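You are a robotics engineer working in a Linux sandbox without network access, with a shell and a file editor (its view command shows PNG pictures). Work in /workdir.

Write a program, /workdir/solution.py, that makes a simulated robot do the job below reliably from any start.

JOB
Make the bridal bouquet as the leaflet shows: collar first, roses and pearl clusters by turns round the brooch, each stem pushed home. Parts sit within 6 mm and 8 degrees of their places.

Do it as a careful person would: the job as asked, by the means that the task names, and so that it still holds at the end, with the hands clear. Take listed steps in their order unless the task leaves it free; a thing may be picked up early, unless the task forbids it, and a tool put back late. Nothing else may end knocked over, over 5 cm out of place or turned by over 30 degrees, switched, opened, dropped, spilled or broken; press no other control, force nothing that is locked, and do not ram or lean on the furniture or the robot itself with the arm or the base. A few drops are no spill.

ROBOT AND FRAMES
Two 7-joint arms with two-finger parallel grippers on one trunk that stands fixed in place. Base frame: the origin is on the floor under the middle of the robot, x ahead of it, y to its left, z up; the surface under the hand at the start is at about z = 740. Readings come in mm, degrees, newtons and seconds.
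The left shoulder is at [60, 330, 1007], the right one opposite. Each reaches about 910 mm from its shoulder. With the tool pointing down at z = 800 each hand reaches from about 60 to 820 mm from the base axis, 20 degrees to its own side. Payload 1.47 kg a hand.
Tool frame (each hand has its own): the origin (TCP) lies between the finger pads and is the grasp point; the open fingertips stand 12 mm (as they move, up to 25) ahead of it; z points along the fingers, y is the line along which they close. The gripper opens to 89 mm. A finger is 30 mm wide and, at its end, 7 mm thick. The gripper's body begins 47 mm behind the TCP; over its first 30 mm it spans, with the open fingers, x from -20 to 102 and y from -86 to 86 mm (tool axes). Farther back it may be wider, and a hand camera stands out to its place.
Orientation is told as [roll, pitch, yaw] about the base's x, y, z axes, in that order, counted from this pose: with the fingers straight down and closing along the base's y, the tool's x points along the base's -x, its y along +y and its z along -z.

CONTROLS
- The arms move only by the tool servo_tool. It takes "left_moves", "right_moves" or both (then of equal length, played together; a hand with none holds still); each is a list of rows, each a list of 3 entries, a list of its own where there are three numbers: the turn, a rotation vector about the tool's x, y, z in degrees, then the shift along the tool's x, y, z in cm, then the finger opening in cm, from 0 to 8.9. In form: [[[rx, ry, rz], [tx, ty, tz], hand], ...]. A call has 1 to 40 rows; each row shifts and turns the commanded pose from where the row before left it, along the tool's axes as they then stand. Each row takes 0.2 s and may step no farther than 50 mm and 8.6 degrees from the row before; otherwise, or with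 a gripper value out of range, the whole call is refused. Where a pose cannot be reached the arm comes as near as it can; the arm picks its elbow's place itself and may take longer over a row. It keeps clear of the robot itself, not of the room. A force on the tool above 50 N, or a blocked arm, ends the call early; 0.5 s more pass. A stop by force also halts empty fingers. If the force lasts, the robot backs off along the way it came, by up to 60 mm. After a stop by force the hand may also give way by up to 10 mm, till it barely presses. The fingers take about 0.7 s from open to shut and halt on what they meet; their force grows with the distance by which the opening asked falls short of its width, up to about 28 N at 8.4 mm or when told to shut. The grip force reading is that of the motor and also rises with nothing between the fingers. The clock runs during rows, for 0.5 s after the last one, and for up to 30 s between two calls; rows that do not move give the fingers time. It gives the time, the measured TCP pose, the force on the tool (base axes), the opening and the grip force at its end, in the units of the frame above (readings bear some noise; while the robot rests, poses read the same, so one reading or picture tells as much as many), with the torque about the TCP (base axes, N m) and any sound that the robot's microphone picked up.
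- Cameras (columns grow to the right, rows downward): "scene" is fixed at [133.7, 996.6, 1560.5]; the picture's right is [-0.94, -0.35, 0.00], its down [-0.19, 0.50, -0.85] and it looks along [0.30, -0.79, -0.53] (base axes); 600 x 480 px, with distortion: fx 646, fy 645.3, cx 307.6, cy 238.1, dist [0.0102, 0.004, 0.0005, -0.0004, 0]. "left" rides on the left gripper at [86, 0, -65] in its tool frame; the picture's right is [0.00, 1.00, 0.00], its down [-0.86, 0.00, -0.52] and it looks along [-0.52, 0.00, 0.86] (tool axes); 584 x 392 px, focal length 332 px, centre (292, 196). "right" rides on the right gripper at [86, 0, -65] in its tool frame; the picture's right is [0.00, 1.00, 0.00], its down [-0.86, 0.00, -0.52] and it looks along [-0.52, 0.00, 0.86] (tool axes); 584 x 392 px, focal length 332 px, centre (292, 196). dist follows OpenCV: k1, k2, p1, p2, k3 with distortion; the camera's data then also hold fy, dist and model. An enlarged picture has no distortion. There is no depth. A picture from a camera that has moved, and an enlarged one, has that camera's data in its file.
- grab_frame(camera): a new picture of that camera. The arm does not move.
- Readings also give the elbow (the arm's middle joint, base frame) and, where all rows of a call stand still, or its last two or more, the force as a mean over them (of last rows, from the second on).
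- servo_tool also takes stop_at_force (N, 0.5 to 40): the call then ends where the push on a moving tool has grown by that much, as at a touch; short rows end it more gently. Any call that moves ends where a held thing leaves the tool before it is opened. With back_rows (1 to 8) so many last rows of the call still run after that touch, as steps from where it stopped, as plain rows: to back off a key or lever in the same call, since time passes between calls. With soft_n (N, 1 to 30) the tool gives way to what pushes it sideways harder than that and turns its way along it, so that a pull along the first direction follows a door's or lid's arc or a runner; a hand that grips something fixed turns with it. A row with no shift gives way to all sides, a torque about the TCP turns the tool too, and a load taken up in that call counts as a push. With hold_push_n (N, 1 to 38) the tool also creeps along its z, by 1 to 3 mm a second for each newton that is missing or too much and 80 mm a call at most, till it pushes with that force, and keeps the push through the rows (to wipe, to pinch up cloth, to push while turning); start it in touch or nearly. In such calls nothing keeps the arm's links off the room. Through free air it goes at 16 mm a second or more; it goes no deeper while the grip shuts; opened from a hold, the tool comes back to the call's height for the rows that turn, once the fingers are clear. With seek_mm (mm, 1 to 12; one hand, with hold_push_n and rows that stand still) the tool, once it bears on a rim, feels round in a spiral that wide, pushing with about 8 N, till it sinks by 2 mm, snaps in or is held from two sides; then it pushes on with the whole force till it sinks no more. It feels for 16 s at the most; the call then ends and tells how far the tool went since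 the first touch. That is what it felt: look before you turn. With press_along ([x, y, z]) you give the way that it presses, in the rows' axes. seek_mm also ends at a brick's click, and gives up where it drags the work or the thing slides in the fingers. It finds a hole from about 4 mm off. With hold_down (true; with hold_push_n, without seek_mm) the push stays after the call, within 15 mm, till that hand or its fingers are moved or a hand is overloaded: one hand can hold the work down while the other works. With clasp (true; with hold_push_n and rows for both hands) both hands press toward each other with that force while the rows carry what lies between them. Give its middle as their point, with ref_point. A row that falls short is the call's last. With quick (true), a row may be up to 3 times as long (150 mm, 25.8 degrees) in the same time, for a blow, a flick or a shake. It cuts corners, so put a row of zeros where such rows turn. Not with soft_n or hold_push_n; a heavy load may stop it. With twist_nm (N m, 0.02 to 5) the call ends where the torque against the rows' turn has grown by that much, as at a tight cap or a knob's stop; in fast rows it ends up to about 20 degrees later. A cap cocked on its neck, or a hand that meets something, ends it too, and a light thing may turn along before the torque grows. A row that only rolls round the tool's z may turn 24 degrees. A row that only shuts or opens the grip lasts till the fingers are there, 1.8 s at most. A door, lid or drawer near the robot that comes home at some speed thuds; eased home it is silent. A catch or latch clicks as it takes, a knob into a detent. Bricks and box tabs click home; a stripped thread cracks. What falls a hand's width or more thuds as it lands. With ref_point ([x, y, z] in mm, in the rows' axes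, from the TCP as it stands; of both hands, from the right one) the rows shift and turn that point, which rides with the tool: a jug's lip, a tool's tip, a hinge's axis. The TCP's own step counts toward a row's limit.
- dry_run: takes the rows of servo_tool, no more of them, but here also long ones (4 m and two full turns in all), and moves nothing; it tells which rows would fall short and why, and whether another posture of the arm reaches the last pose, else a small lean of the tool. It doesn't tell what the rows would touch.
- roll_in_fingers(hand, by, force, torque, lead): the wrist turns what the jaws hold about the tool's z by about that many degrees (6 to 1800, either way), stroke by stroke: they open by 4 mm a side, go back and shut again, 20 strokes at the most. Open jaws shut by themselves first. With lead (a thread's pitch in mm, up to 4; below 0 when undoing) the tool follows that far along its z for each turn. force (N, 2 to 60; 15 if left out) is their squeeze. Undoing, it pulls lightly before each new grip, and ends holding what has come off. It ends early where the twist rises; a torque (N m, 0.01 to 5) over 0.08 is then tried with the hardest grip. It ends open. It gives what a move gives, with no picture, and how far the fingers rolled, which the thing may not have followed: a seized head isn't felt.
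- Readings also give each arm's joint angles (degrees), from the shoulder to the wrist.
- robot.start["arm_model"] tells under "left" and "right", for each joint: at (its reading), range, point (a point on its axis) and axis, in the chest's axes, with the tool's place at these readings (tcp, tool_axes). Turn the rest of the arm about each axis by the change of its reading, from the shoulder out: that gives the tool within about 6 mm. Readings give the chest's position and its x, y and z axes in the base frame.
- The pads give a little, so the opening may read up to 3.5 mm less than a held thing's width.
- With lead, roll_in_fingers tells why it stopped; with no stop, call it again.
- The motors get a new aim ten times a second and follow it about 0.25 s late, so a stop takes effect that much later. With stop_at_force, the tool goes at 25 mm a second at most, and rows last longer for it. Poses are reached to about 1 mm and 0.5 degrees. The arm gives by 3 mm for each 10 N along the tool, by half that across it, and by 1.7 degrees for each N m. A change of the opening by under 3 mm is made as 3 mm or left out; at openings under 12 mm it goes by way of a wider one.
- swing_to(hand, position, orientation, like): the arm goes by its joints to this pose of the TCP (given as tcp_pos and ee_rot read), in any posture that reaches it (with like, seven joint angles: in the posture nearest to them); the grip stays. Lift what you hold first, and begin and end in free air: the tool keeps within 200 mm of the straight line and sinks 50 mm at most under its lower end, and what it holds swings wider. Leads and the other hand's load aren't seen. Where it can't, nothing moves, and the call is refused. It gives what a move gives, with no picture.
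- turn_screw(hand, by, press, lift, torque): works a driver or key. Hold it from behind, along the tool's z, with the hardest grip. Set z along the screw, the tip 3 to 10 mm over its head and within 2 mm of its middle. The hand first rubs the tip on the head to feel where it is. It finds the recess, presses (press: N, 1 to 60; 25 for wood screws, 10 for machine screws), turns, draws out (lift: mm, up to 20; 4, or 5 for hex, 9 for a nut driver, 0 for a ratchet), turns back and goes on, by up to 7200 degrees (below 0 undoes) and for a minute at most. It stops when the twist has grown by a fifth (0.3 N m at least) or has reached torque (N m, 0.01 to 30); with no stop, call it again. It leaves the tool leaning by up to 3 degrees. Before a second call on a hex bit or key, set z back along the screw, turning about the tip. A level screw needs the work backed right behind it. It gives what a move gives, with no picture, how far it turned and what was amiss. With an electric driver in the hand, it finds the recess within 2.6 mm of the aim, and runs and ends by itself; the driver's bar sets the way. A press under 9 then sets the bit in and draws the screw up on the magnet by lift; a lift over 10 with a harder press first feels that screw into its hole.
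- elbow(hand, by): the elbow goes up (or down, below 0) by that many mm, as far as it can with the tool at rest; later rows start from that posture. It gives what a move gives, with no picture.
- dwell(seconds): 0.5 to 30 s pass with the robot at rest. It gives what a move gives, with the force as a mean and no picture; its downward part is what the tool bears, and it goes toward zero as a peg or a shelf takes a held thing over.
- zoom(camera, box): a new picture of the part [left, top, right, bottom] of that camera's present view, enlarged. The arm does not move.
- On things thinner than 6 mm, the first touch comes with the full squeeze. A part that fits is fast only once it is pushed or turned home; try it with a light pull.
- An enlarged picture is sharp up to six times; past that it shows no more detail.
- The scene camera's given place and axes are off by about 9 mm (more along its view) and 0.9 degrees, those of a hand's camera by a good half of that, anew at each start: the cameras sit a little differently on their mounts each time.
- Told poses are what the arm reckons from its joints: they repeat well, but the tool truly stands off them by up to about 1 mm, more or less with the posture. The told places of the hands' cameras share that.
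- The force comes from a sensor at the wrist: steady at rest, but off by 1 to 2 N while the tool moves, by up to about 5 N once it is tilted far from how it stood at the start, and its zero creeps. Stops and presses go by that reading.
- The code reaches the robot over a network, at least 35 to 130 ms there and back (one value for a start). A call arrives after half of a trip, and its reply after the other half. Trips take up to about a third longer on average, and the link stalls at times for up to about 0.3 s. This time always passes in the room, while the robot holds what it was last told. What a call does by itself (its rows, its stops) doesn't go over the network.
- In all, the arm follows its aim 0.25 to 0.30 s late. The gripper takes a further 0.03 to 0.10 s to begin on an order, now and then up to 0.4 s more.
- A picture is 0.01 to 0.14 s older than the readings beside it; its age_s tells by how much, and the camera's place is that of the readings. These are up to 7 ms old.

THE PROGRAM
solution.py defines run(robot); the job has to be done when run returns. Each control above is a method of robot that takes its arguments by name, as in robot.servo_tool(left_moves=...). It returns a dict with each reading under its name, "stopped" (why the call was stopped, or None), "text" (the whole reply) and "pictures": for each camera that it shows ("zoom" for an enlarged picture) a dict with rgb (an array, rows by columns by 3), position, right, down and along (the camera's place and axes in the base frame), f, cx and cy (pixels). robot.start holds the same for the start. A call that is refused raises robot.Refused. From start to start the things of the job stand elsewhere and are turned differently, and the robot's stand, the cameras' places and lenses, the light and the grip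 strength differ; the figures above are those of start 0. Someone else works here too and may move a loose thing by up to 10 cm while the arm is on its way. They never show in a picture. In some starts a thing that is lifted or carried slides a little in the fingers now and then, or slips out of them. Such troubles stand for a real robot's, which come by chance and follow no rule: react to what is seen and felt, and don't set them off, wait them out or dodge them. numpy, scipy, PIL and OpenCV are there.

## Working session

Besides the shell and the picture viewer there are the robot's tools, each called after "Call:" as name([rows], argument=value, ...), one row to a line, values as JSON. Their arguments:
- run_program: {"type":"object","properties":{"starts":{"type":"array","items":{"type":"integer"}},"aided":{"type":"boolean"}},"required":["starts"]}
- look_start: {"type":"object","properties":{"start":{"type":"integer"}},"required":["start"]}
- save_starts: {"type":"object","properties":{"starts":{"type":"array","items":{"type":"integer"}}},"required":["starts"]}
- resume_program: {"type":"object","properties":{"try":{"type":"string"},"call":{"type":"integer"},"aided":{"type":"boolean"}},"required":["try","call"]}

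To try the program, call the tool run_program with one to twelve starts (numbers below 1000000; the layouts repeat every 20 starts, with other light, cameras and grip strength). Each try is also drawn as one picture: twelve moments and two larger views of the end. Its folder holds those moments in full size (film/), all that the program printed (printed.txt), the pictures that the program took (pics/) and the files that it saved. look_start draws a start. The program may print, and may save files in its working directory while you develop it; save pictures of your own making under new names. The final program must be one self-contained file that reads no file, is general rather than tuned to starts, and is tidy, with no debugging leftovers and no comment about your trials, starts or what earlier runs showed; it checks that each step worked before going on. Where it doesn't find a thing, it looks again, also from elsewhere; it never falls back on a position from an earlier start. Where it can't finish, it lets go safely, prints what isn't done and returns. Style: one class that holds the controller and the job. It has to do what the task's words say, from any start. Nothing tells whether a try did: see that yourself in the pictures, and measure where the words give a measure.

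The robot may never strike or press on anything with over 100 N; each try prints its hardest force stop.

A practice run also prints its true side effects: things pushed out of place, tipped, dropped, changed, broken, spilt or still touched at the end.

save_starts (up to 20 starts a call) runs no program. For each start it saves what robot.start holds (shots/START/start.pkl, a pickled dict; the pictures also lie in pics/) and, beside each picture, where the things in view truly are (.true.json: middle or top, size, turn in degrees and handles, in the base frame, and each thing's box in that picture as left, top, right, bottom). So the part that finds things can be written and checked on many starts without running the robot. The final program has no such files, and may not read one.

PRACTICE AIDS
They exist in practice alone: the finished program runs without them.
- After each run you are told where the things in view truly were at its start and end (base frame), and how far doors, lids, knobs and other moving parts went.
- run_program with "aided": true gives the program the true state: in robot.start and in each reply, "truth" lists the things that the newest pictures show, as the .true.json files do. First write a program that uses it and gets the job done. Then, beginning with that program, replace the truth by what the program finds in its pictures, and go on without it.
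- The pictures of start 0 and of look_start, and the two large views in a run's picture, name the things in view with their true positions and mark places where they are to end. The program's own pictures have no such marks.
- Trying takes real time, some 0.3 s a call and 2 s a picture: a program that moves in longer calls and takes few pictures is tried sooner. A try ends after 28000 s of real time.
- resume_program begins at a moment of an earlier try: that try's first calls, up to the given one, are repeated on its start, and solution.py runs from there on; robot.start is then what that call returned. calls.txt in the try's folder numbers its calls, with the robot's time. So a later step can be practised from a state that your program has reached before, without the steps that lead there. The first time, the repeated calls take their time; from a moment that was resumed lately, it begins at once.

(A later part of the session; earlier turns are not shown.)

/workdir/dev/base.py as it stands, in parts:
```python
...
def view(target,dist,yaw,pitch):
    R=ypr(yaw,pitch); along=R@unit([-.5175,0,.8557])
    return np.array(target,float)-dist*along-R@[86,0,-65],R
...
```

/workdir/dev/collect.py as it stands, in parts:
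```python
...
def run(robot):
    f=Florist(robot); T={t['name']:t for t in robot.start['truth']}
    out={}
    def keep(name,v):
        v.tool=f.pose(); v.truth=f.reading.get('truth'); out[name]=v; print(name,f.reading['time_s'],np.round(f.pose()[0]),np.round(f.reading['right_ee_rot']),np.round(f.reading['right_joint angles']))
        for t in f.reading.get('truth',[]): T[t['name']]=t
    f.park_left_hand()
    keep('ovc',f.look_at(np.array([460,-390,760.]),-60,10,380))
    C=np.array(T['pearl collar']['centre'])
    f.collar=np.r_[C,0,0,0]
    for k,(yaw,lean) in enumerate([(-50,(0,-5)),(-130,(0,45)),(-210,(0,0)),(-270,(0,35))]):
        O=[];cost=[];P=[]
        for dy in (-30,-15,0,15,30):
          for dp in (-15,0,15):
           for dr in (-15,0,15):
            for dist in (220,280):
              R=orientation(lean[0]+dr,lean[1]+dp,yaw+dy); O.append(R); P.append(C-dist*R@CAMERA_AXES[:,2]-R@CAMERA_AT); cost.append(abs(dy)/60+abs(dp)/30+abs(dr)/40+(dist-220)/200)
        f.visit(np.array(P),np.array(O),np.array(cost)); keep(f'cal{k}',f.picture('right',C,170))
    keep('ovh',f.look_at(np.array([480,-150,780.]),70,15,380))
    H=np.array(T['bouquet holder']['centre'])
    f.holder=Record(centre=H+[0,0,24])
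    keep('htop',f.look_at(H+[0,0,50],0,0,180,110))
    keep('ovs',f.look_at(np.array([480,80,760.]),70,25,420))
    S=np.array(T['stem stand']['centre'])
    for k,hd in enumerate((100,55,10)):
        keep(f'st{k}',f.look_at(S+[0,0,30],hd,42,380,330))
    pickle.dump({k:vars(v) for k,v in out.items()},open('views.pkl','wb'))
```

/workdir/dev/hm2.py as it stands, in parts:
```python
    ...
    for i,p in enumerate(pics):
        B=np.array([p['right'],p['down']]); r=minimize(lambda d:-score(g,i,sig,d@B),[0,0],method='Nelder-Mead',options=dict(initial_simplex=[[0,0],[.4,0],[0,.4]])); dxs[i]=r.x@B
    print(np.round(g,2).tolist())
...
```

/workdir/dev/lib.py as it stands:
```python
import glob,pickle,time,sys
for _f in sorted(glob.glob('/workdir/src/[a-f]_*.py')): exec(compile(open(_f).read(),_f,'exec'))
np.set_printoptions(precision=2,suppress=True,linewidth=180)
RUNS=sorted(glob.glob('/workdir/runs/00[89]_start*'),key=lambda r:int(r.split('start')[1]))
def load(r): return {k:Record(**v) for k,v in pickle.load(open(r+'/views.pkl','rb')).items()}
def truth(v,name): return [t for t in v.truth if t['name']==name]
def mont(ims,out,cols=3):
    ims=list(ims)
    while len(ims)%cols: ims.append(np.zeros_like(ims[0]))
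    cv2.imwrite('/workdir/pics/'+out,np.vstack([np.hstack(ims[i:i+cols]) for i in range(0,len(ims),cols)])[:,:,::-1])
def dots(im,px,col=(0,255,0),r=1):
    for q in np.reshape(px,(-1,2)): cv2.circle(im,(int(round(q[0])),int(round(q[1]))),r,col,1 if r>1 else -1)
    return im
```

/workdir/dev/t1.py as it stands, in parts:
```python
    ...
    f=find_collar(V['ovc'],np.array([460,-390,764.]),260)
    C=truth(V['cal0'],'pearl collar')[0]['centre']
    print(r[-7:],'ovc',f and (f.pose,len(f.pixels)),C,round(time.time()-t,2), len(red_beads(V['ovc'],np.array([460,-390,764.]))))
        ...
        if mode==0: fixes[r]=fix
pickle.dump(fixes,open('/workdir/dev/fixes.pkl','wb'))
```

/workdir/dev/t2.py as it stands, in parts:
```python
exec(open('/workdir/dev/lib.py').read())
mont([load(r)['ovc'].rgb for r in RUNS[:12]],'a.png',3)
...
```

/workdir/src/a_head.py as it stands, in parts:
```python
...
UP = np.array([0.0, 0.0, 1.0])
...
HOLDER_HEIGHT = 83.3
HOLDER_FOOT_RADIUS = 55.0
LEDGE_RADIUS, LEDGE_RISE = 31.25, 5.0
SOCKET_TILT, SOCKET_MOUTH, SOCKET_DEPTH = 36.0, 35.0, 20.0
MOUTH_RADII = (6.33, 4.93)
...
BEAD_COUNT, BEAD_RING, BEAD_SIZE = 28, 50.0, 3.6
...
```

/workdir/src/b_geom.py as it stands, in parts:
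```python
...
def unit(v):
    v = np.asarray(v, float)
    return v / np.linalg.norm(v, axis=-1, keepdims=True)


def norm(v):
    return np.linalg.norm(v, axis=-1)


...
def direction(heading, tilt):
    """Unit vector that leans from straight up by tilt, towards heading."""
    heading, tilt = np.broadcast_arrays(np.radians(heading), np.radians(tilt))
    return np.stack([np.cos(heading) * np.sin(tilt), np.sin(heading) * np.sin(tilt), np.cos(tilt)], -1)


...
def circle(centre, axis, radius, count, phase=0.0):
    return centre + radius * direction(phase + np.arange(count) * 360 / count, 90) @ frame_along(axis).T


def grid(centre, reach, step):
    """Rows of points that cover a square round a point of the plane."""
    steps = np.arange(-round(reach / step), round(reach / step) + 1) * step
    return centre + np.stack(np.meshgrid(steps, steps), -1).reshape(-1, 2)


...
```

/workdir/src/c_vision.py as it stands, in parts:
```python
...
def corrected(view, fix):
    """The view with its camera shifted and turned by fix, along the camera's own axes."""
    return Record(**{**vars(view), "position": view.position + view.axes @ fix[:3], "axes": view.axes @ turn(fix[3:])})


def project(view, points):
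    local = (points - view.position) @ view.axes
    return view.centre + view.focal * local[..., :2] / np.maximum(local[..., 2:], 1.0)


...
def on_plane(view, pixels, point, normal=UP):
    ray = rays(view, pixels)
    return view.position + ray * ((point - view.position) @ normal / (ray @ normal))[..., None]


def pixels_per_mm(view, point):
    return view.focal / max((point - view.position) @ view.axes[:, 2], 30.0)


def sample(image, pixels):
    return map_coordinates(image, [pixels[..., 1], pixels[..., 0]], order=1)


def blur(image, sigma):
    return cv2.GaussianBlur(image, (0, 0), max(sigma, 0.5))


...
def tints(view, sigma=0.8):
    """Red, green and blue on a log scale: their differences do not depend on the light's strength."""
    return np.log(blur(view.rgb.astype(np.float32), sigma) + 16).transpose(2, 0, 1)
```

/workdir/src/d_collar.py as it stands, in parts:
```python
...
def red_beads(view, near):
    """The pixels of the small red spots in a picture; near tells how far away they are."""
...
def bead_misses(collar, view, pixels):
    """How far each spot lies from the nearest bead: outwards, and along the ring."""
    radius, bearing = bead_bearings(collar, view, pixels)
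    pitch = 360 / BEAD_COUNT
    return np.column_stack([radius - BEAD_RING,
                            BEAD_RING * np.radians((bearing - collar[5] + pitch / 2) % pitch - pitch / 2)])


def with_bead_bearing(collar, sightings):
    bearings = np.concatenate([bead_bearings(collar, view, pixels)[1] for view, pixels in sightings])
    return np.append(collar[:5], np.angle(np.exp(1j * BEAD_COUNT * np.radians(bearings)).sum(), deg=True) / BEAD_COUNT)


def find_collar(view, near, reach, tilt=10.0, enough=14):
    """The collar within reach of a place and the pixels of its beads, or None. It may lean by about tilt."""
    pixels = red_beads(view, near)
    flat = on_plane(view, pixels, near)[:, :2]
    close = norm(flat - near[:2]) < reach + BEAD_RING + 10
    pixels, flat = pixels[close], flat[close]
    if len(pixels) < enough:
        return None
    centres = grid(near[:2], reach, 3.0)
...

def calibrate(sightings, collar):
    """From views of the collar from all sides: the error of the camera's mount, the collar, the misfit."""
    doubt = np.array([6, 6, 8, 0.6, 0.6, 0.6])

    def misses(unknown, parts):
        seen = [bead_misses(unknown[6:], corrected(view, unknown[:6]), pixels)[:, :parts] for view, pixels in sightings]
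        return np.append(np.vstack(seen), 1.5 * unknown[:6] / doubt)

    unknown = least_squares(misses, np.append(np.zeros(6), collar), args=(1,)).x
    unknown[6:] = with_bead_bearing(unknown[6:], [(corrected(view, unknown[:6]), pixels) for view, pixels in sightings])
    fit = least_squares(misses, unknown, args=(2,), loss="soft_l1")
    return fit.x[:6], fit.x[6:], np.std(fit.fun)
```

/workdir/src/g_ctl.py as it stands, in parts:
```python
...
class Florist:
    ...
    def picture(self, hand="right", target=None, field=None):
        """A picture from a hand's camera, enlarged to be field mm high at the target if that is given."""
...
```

View /workdir/pics/a.png

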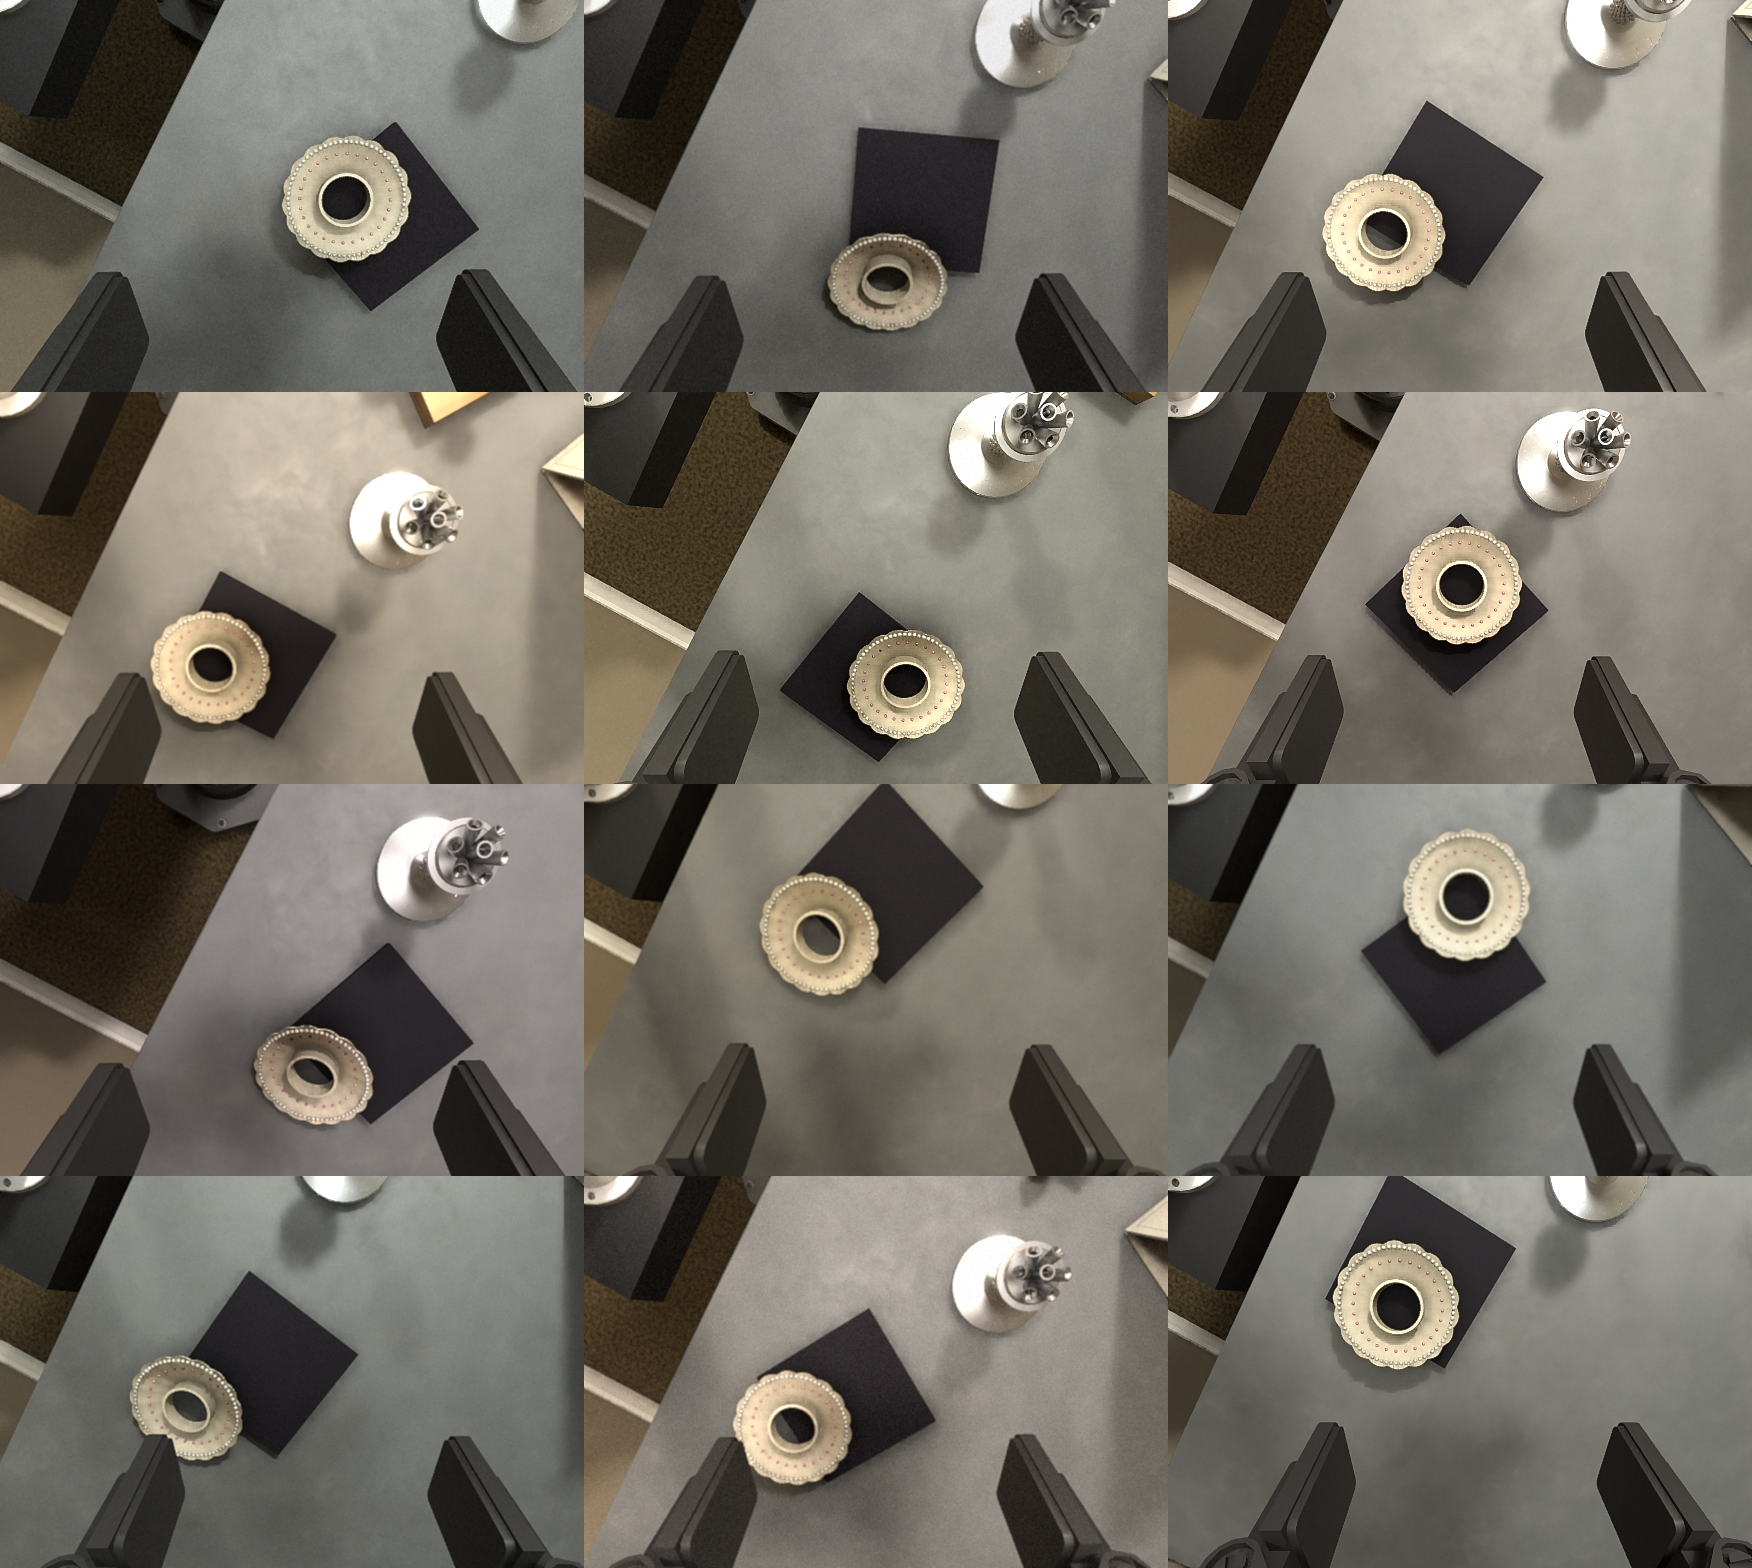

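View /workdir/pics/b.png

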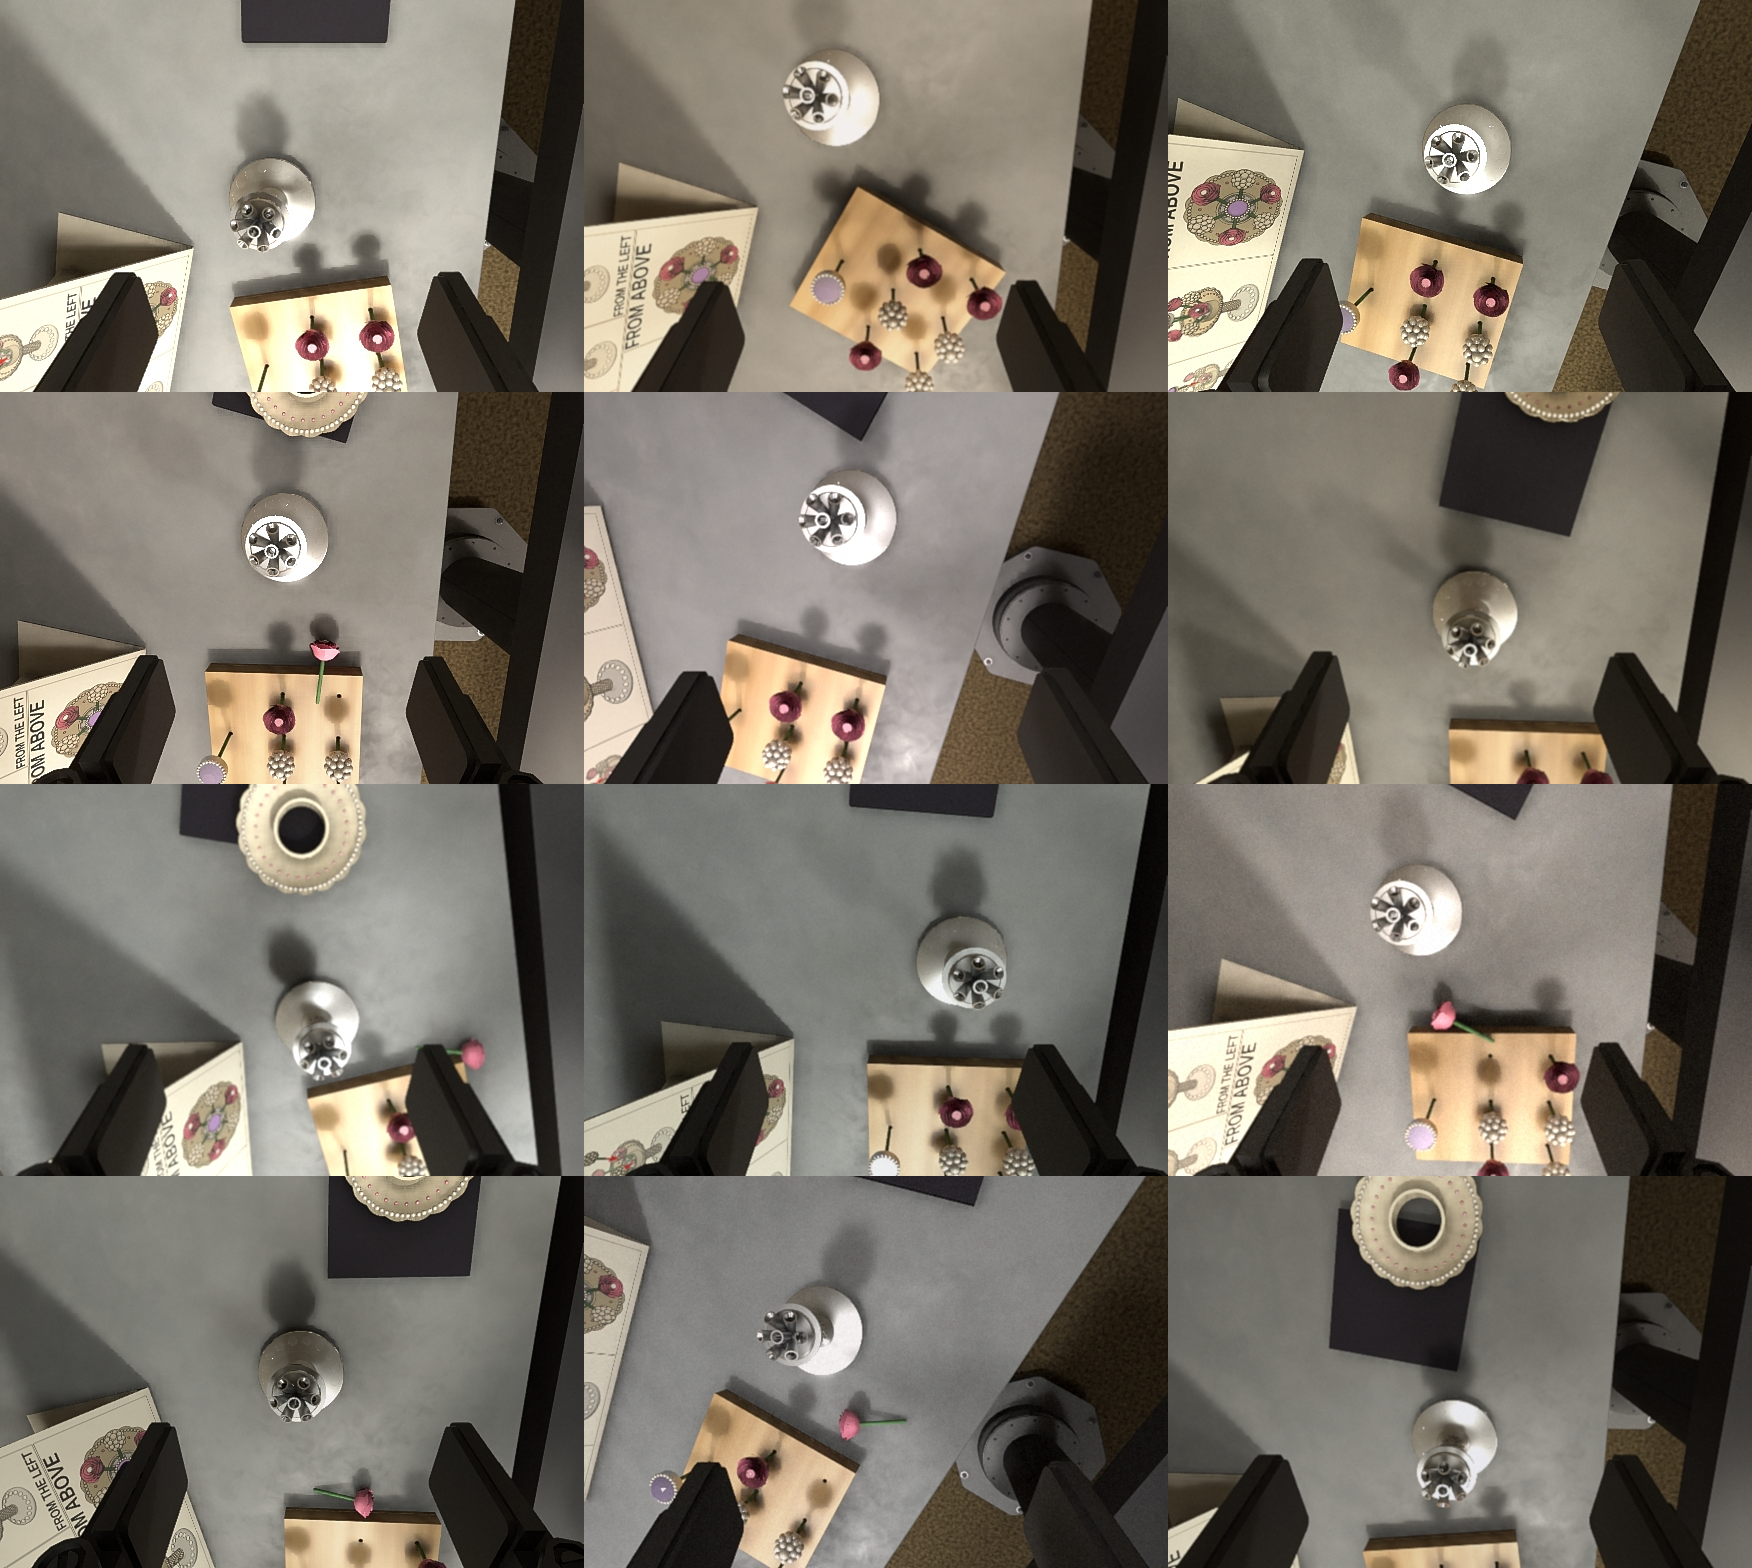

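```bash
cd /workdir; python3 - <<'E'
p='/workdir/src/c_vision.py'; s=open(p).read()
s+='''

def peaks(places, scores, apart, count):
    """The best few places that lie apart from each other."""
    found = []
    for _ in range(count):
        found.append(places[scores.argmax()])
        scores = np.where(norm(places - found[-1]) < apart, -np.inf, scores)
    return found
'''
open(p,'w').write(s)
p='/workdir/src/b_geom.py'; s=open(p).read()
s=s.replace('''    """Rows of points that cover a square round a point of the plane."""
    steps = np.arange(-round(reach / step), round(reach / step) + 1) * step
    return centre + np.stack(np.meshgrid(steps, steps), -1).reshape(-1, 2)''','''    """Rows of points that cover a level square round a point."""
    steps = np.arange(-round(reach / step), round(reach / step) + 1) * step
    return centre + np.stack(np.meshgrid(steps, steps, [0.0]), -1).reshape(-1, 3)''')
open(p,'w').write(s)
p='/workdir/src/d_collar.py'; s=open(p).read()
a=s.index('def find_collar'); b=s.index('def calibrate')
s=s[:a]+'''def cream_rings(view, near, reach):
    """The likeliest places of the collar in a picture taken from afar."""
    red, green, blue = tints(view, 3 * pixels_per_mm(view, near))
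    cream = np.clip((red + green) / 2 - blue + 0.15 * green, None, None)
    centres = grid(near, reach, 6.0)
    hole, frill, outside = (sample(cream, project(view, centres[:, None] + circle(0, UP, radius, 20)), np.nan)
                            for radius in (8, 48, 84))
    frill, hole, outside = np.sort(frill)[:, 6], hole.mean(1), np.sort(outside)[:, 11]
    return peaks(centres, np.nan_to_num(frill - np.maximum(hole, outside)), 60, 3)


def find_collar(view, near, reach, tilt=10.0, enough=14):
    """The collar within reach of a place and the pixels of its beads, or None. It may lean by about tilt."""
    pixels = red_beads(view, near)
    spots = on_plane(view, pixels, near)
    centres = grid(near, reach, 3.0)
    votes = sum((np.exp(-0.5 * ((norm(centres - spot) - BEAD_RING) / 3) ** 2) for spot in spots), np.zeros(len(centres)))
    best = None
    for centre in peaks(centres, votes, 25, 2):
        ring = pixels[np.abs(norm(spots - centre) - BEAD_RING) < 11]
        if len(ring) < enough:
            continue
        expected = np.array([*centre, 0, 0, 0])
        doubt = np.array([50, 50, 2 * tilt, 2 * tilt, 2 * tilt, 1e3])
        for lean in ((0, 0), (1, 1), (1, -1), (-1, 1), (-1, -1)):
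            collar = expected + tilt * np.array([0, 0, 0, *lean, 0])
            for parts in (1, 2):
                collar = least_squares(
                    lambda c: np.append(bead_misses(c, view, ring)[:, :parts], 0.5 * (c - expected) / doubt),
                    with_bead_bearing(collar, [(view, ring)]), loss="cauchy", f_scale=2.0 / parts ** 2, max_nfev=25).x
            misses = norm(bead_misses(collar, view, ring))
            score = np.sum(np.exp(-misses ** 2))
            if np.sum(misses < 1.2) >= enough and (best is None or score > best.score):
                best = Record(pose=collar, pixels=ring[misses < 1.2], score=score)
    return best


'''+s[b:]
s=s.replace("np.clip((red + green) / 2 - blue + 0.15 * green, None, None)","(red + green) / 2 - blue + 0.15 * green")
open(p,'w').write(s)
p='/workdir/src/c_vision.py'; s=open(p).read()
s=s.replace('''def sample(image, pixels):
    return map_coordinates(image, [pixels[..., 1], pixels[..., 0]], order=1)''','''def sample(image, pixels, outside=0.0):
    return map_coordinates(image, [pixels[..., 1], pixels[..., 0]], order=1, cval=outside)''')
open(p,'w').write(s)
E
cat > src/e_holder.py <<'E'


# ---------------------------------------------------------------- the holder
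# Sockets 0 to 5 go round it; socket 6 is the one in the middle.

def socket_axes(yaw):
    return np.vstack([direction(yaw + 60 * np.arange(6), SOCKET_TILT), UP])


def outline(circles, count):
    """Points on circles that are given as (centre, axis, radius), and the way along each circle there."""
    points = np.array([circle(centre, axis, radius, count) for centre, axis, radius in circles])
    return points.reshape(-1, 3), unit(np.roll(points, 1, 1) - np.roll(points, -1, 1)).reshape(-1, 3)


def body_outline():
    return outline([((3 - HOLDER_HEIGHT) * UP, UP, HOLDER_FOOT_RADIUS)] * 2 + [(LEDGE_RISE * UP, UP, LEDGE_RADIUS)], 36)


def mouths_outline(yaw, sockets=range(7)):
    return outline([(SOCKET_MOUTH * axis, axis, radius) for axis in socket_axes(yaw)[list(sockets)]
                    for radius in MOUTH_RADII], 18)


def edge_meter(view, near, width):
    """A function that tells how well an outline, set at each of some centres, lies on edges of the picture."""
    sigma = max(width * pixels_per_mm(view, near), 0.8)
    light = blur(np.log(view.rgb.mean(2).astype(np.float32) + 20), sigma)
    slopes = [cv2.Sobel(light, -1, *order) * sigma / 2 for order in ((1, 0), (0, 1))]

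    def meter(shape, centres):
        points = centres[..., None, :] + shape[0]
        pixels = project(view, points)
        along = unit(project(view, points + 0.1 * shape[1]) - pixels + 1e-9)
        right, down = (sample(slope, pixels) for slope in slopes)
        across = np.abs(right * along[..., 1] - down * along[..., 0])
        beside = np.abs(right * along[..., 0] + down * along[..., 1])
        return np.mean((across - beside) / np.sqrt(across + beside + 0.05), -1)
    return meter


def holder_bodies(view, near, reach):
    """The likeliest places of the bare holder in a picture taken from afar."""
    centres, meter, shape = grid(near, reach, 3.0), edge_meter(view, near, 1.5), body_outline()
    return peaks(centres, np.concatenate([meter(shape, part) for part in np.array_split(centres, 20)]), 40, 3)


def find_sockets(view, near, reach, sockets=range(7), yaws=np.arange(0, 60, 4.0)):
    """The holder within reach of a place, fitted to the mouths of those sockets, with the score of the fit."""
    centres, meter = grid(near, reach, 1.0), edge_meter(view, near, 0.5)
    scores = np.array([meter(mouths_outline(yaw, sockets), centres) for yaw in yaws])
    turned, moved = np.unravel_index(scores.argmax(), scores.shape)
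    meter = edge_meter(view, near, 0.25)
    start = np.array([*centres[moved][:2], yaws[turned]])
    fit = minimize(lambda p: -meter(mouths_outline(p[2], sockets), np.array([p[0], p[1], near[2]])), start, method="Nelder-Mead",
                   options={"initial_simplex": start + np.eye(4, 3, -1) * [0.5, 0.5, 1.5], "xatol": 0.03})
    return Record(centre=np.append(fit.x[:2], near[2]), yaw=fit.x[2], score=-fit.fun)
E
cat > dev/t3.py <<'E'
exec(open('/workdir/dev/lib.py').read())
fixes=pickle.load(open('/workdir/dev/fixes.pkl','rb'))
ims=[]
for r in RUNS:
    V=load(r); t=time.time()
    C=np.array(truth(V['cal0'],'pearl collar')[0]['centre'])
    pk=cream_rings(V['ovc'],np.array([460,-390,764.]),260)
    v=corrected(V['ovh'],fixes[r]); H=truth(v,'bouquet holder')[0]
    hb=holder_bodies(v,np.array([480,-150,823.3]),240)
    print(r[-7:],'collar',np.array([norm(p-C) for p in pk]),'holder',hb[0]-H['centre'],np.array([edge_meter(v,p,1.5)(body_outline(),p) for p in hb]),round(time.time()-t,2),end=' ')
    v=corrected(V['htop'],fixes[r]); H=truth(v,'bouquet holder')[0]
    h=find_sockets(v,hb[0],8)
    print(h.centre-H['centre'],round((h.yaw-H['turn_deg']+30)%60-30,1) if 'turn_deg' in H else H.keys(),round(h.score,3),round(time.time()-t,2))
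    print('      z:',np.array([find_sockets(v,h.centre+dz*UP,1,yaws=[h.yaw]).score for dz in (-6,-4,-2,0,2,4,6)])*100,'off',round(find_sockets(v,h.centre+[15,10,0],5).score,3))
    ims.append(dots(v.rgb.copy(),project(v,h.centre+mouths_outline(h.yaw)[0]),(255,0,0),0))
mont(ims[2:],'a.png',3)
E
python3 dev/t3.py
```

```text
_start0 collar [  7.62 170.44 161.96] holder [ 2.   5.  24.3] [0.33 0.18 0.13] 0.45 [-0.02  0.02 24.3 ] dict_keys(['name', 'centre', 'size', 'yaw', 'tilt', 'foot_top_z']) 0.454 0.65
      z: [21.77 26.26 34.43 45.41 46.33 36.88 30.35] off 0.127
_start1 collar [  7.   315.82  84.65] holder [-1.   1.  24.3] [0.34 0.18 0.16] 0.43 [-1.24 -1.1  24.3 ] dict_keys(['name', 'centre', 'size', 'yaw', 'tilt', 'foot_top_z']) 0.486 0.63
      z: [27.5  31.06 42.   48.62 47.47 38.51 33.17] off 0.15
_start2 collar [  3.61 209.4  229.73] holder [ 1.   1.  24.3] [0.28 0.18 0.16] 0.42 [ 0.43 -0.98 24.3 ] dict_keys(['name', 'centre', 'size', 'yaw', 'tilt', 'foot_top_z']) 0.46 0.62
      z: [23.97 28.95 37.8  46.01 46.34 37.85 32.63] off 0.137
_start3 collar [ 15.07 291.79 232.3 ] holder [ 1.   1.  24.3] [0.34 0.2  0.18] 0.42 [ 0.44  1.13 24.3 ] dict_keys(['name', 'centre', 'size', 'yaw', 'tilt', 'foot_top_z']) 0.404 0.61
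      z: [24.54 29.24 36.43 40.4  38.53 32.43 28.76] off 0.149
_start5 collar [  5.2  320.13 249.9 ] holder [-1.   2.  24.3] [0.47 0.17 0.16] 0.43 [-0.59 -0.63 24.3 ] dict_keys(['name', 'centre', 'size', 'yaw', 'tilt', 'foot_top_z']) 0.53 0.6
      z: [27.63 33.37 45.55 53.   50.4  39.84 31.97] off 0.157
_start7 collar [ 12.88 200.46  96.18] holder [-1.   1.  24.3] [0.48 0.18 0.18] 0.45 [ 0.05  0.44 24.3 ] dict_keys(['name', 'centre', 'size', 'yaw', 'tilt', 'foot_top_z']) 0.563 0.65
      z: [32.64 41.14 51.46 56.32 51.6  43.24 38.19] off 0.183
_start8 collar [ 10.34 270.09 287.02] holder [ 2.   2.  24.3] [0.39 0.28 0.17] 0.4 [ 1.02 -0.93 24.3 ] dict_keys(['name', 'centre', 'size', 'yaw', 'tilt', 'foot_top_z']) 0.486 0.56
      z: [27.05 32.23 43.45 48.64 44.87 37.49 31.09] off 0.152
start11 collar [ 7.07 71.01 92.9 ] holder [ 2.   2.  24.3] [0.37 0.18 0.17] 0.4 [ 0.3   0.23 24.3 ] dict_keys(['name', 'centre', 'size', 'yaw', 'tilt', 'foot_top_z']) 0.447 0.6
      z: [28.65 36.15 43.36 44.68 40.46 35.77 31.7 ] off 0.163
start12 collar [  9.49 245.38 241.98] holder [ 2.   3.  24.3] [0.31 0.25 0.18] 0.39 [-0.28  1.23 24.3 ] dict_keys(['name', 'centre', 'size', 'yaw', 'tilt', 'foot_top_z']) 0.363 0.56
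      z: [30.99 36.8  38.08 36.33 32.07 28.58 24.72] off 0.092
start13 collar [ 10.68 252.46 276.47] holder [ 0.   2.  24.3] [0.39 0.18 0.14] 0.43 [ 0.52 -0.21 24.3 ] dict_keys(['name', 'centre', 'size', 'yaw', 'tilt', 'foot_top_z']) 0.541 0.62
      z: [31.19 38.07 47.14 54.15 53.04 45.82 39.47] off 0.185
start14 collar [ 14.53 251.04 302.82] holder [ 3.   4.  24.3] [0.34 0.16 0.15] 0.41 [ 0.89  0.21 24.3 ] dict_keys(['name', 'centre', 'size', 'yaw', 'tilt', 'foot_top_z']) 0.352 0.6
      z: [24.02 29.5  34.53 35.21 31.9  29.32 24.83] off 0.13
start15 collar [11.79 81.21 86.09] holder [ 1.   2.  24.3] [0.27 0.18 0.19] 0.41 [ -9.04 -46.84  24.3 ] dict_keys(['name', 'centre', 'size', 'yaw', 'tilt', 'foot_top_z']) 0.022 0.6
      z: [2.6  2.74 2.19 2.19 2.38 2.45 2.04] off 0.044
start16 collar [  7.48 356.73 333.2 ] holder [ 0.   1.  24.3] [0.35 0.28 0.21] 0.4 [-1.07 -0.09 24.3 ] dict_keys(['name', 'centre', 'size', 'yaw', 'tilt', 'foot_top_z']) 0.496 0.59
      z: [26.93 32.43 43.89 49.61 45.27 37.23 31.09] off 0.152
start18 collar [  6.56 167.91  88.29] holder [ 2.   5.  24.3] [0.34 0.29 0.18] 0.4 [ 0.23 -0.92 24.3 ] dict_keys(['name', 'centre', 'size', 'yaw', 'tilt', 'foot_top_z']) 0.489 0.56
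      z: [28.18 34.37 45.55 48.91 43.72 37.42 31.1 ] off 0.185
```

```bash
cd /workdir; cat > dev/t4.py <<'E'
exec(open('/workdir/dev/lib.py').read())
ims=[]
for r,k in (('009_start12','st0'),('009_start11','st1'),('009_start0','st2'),('008_start14','st1')):
    v=load('/workdir/runs/'+r)[k]
    R,G,B=tints(v,0.8)
    g=np.minimum(G-R,G-B)
    red=np.minimum(R-G,(B-G)*2+0.5)
    pur=B-G
    ims+= [v.rgb, np.dstack([np.clip(g*800,0,255)]*3).astype(np.uint8), np.dstack([np.clip((red-0.15)*600,0,255),0*red,np.clip(pur*1000,0,255)]).astype(np.uint8)]
mont(ims,'a.png',3)
E
python3 dev/t4.py
```

```text
(no output)
```

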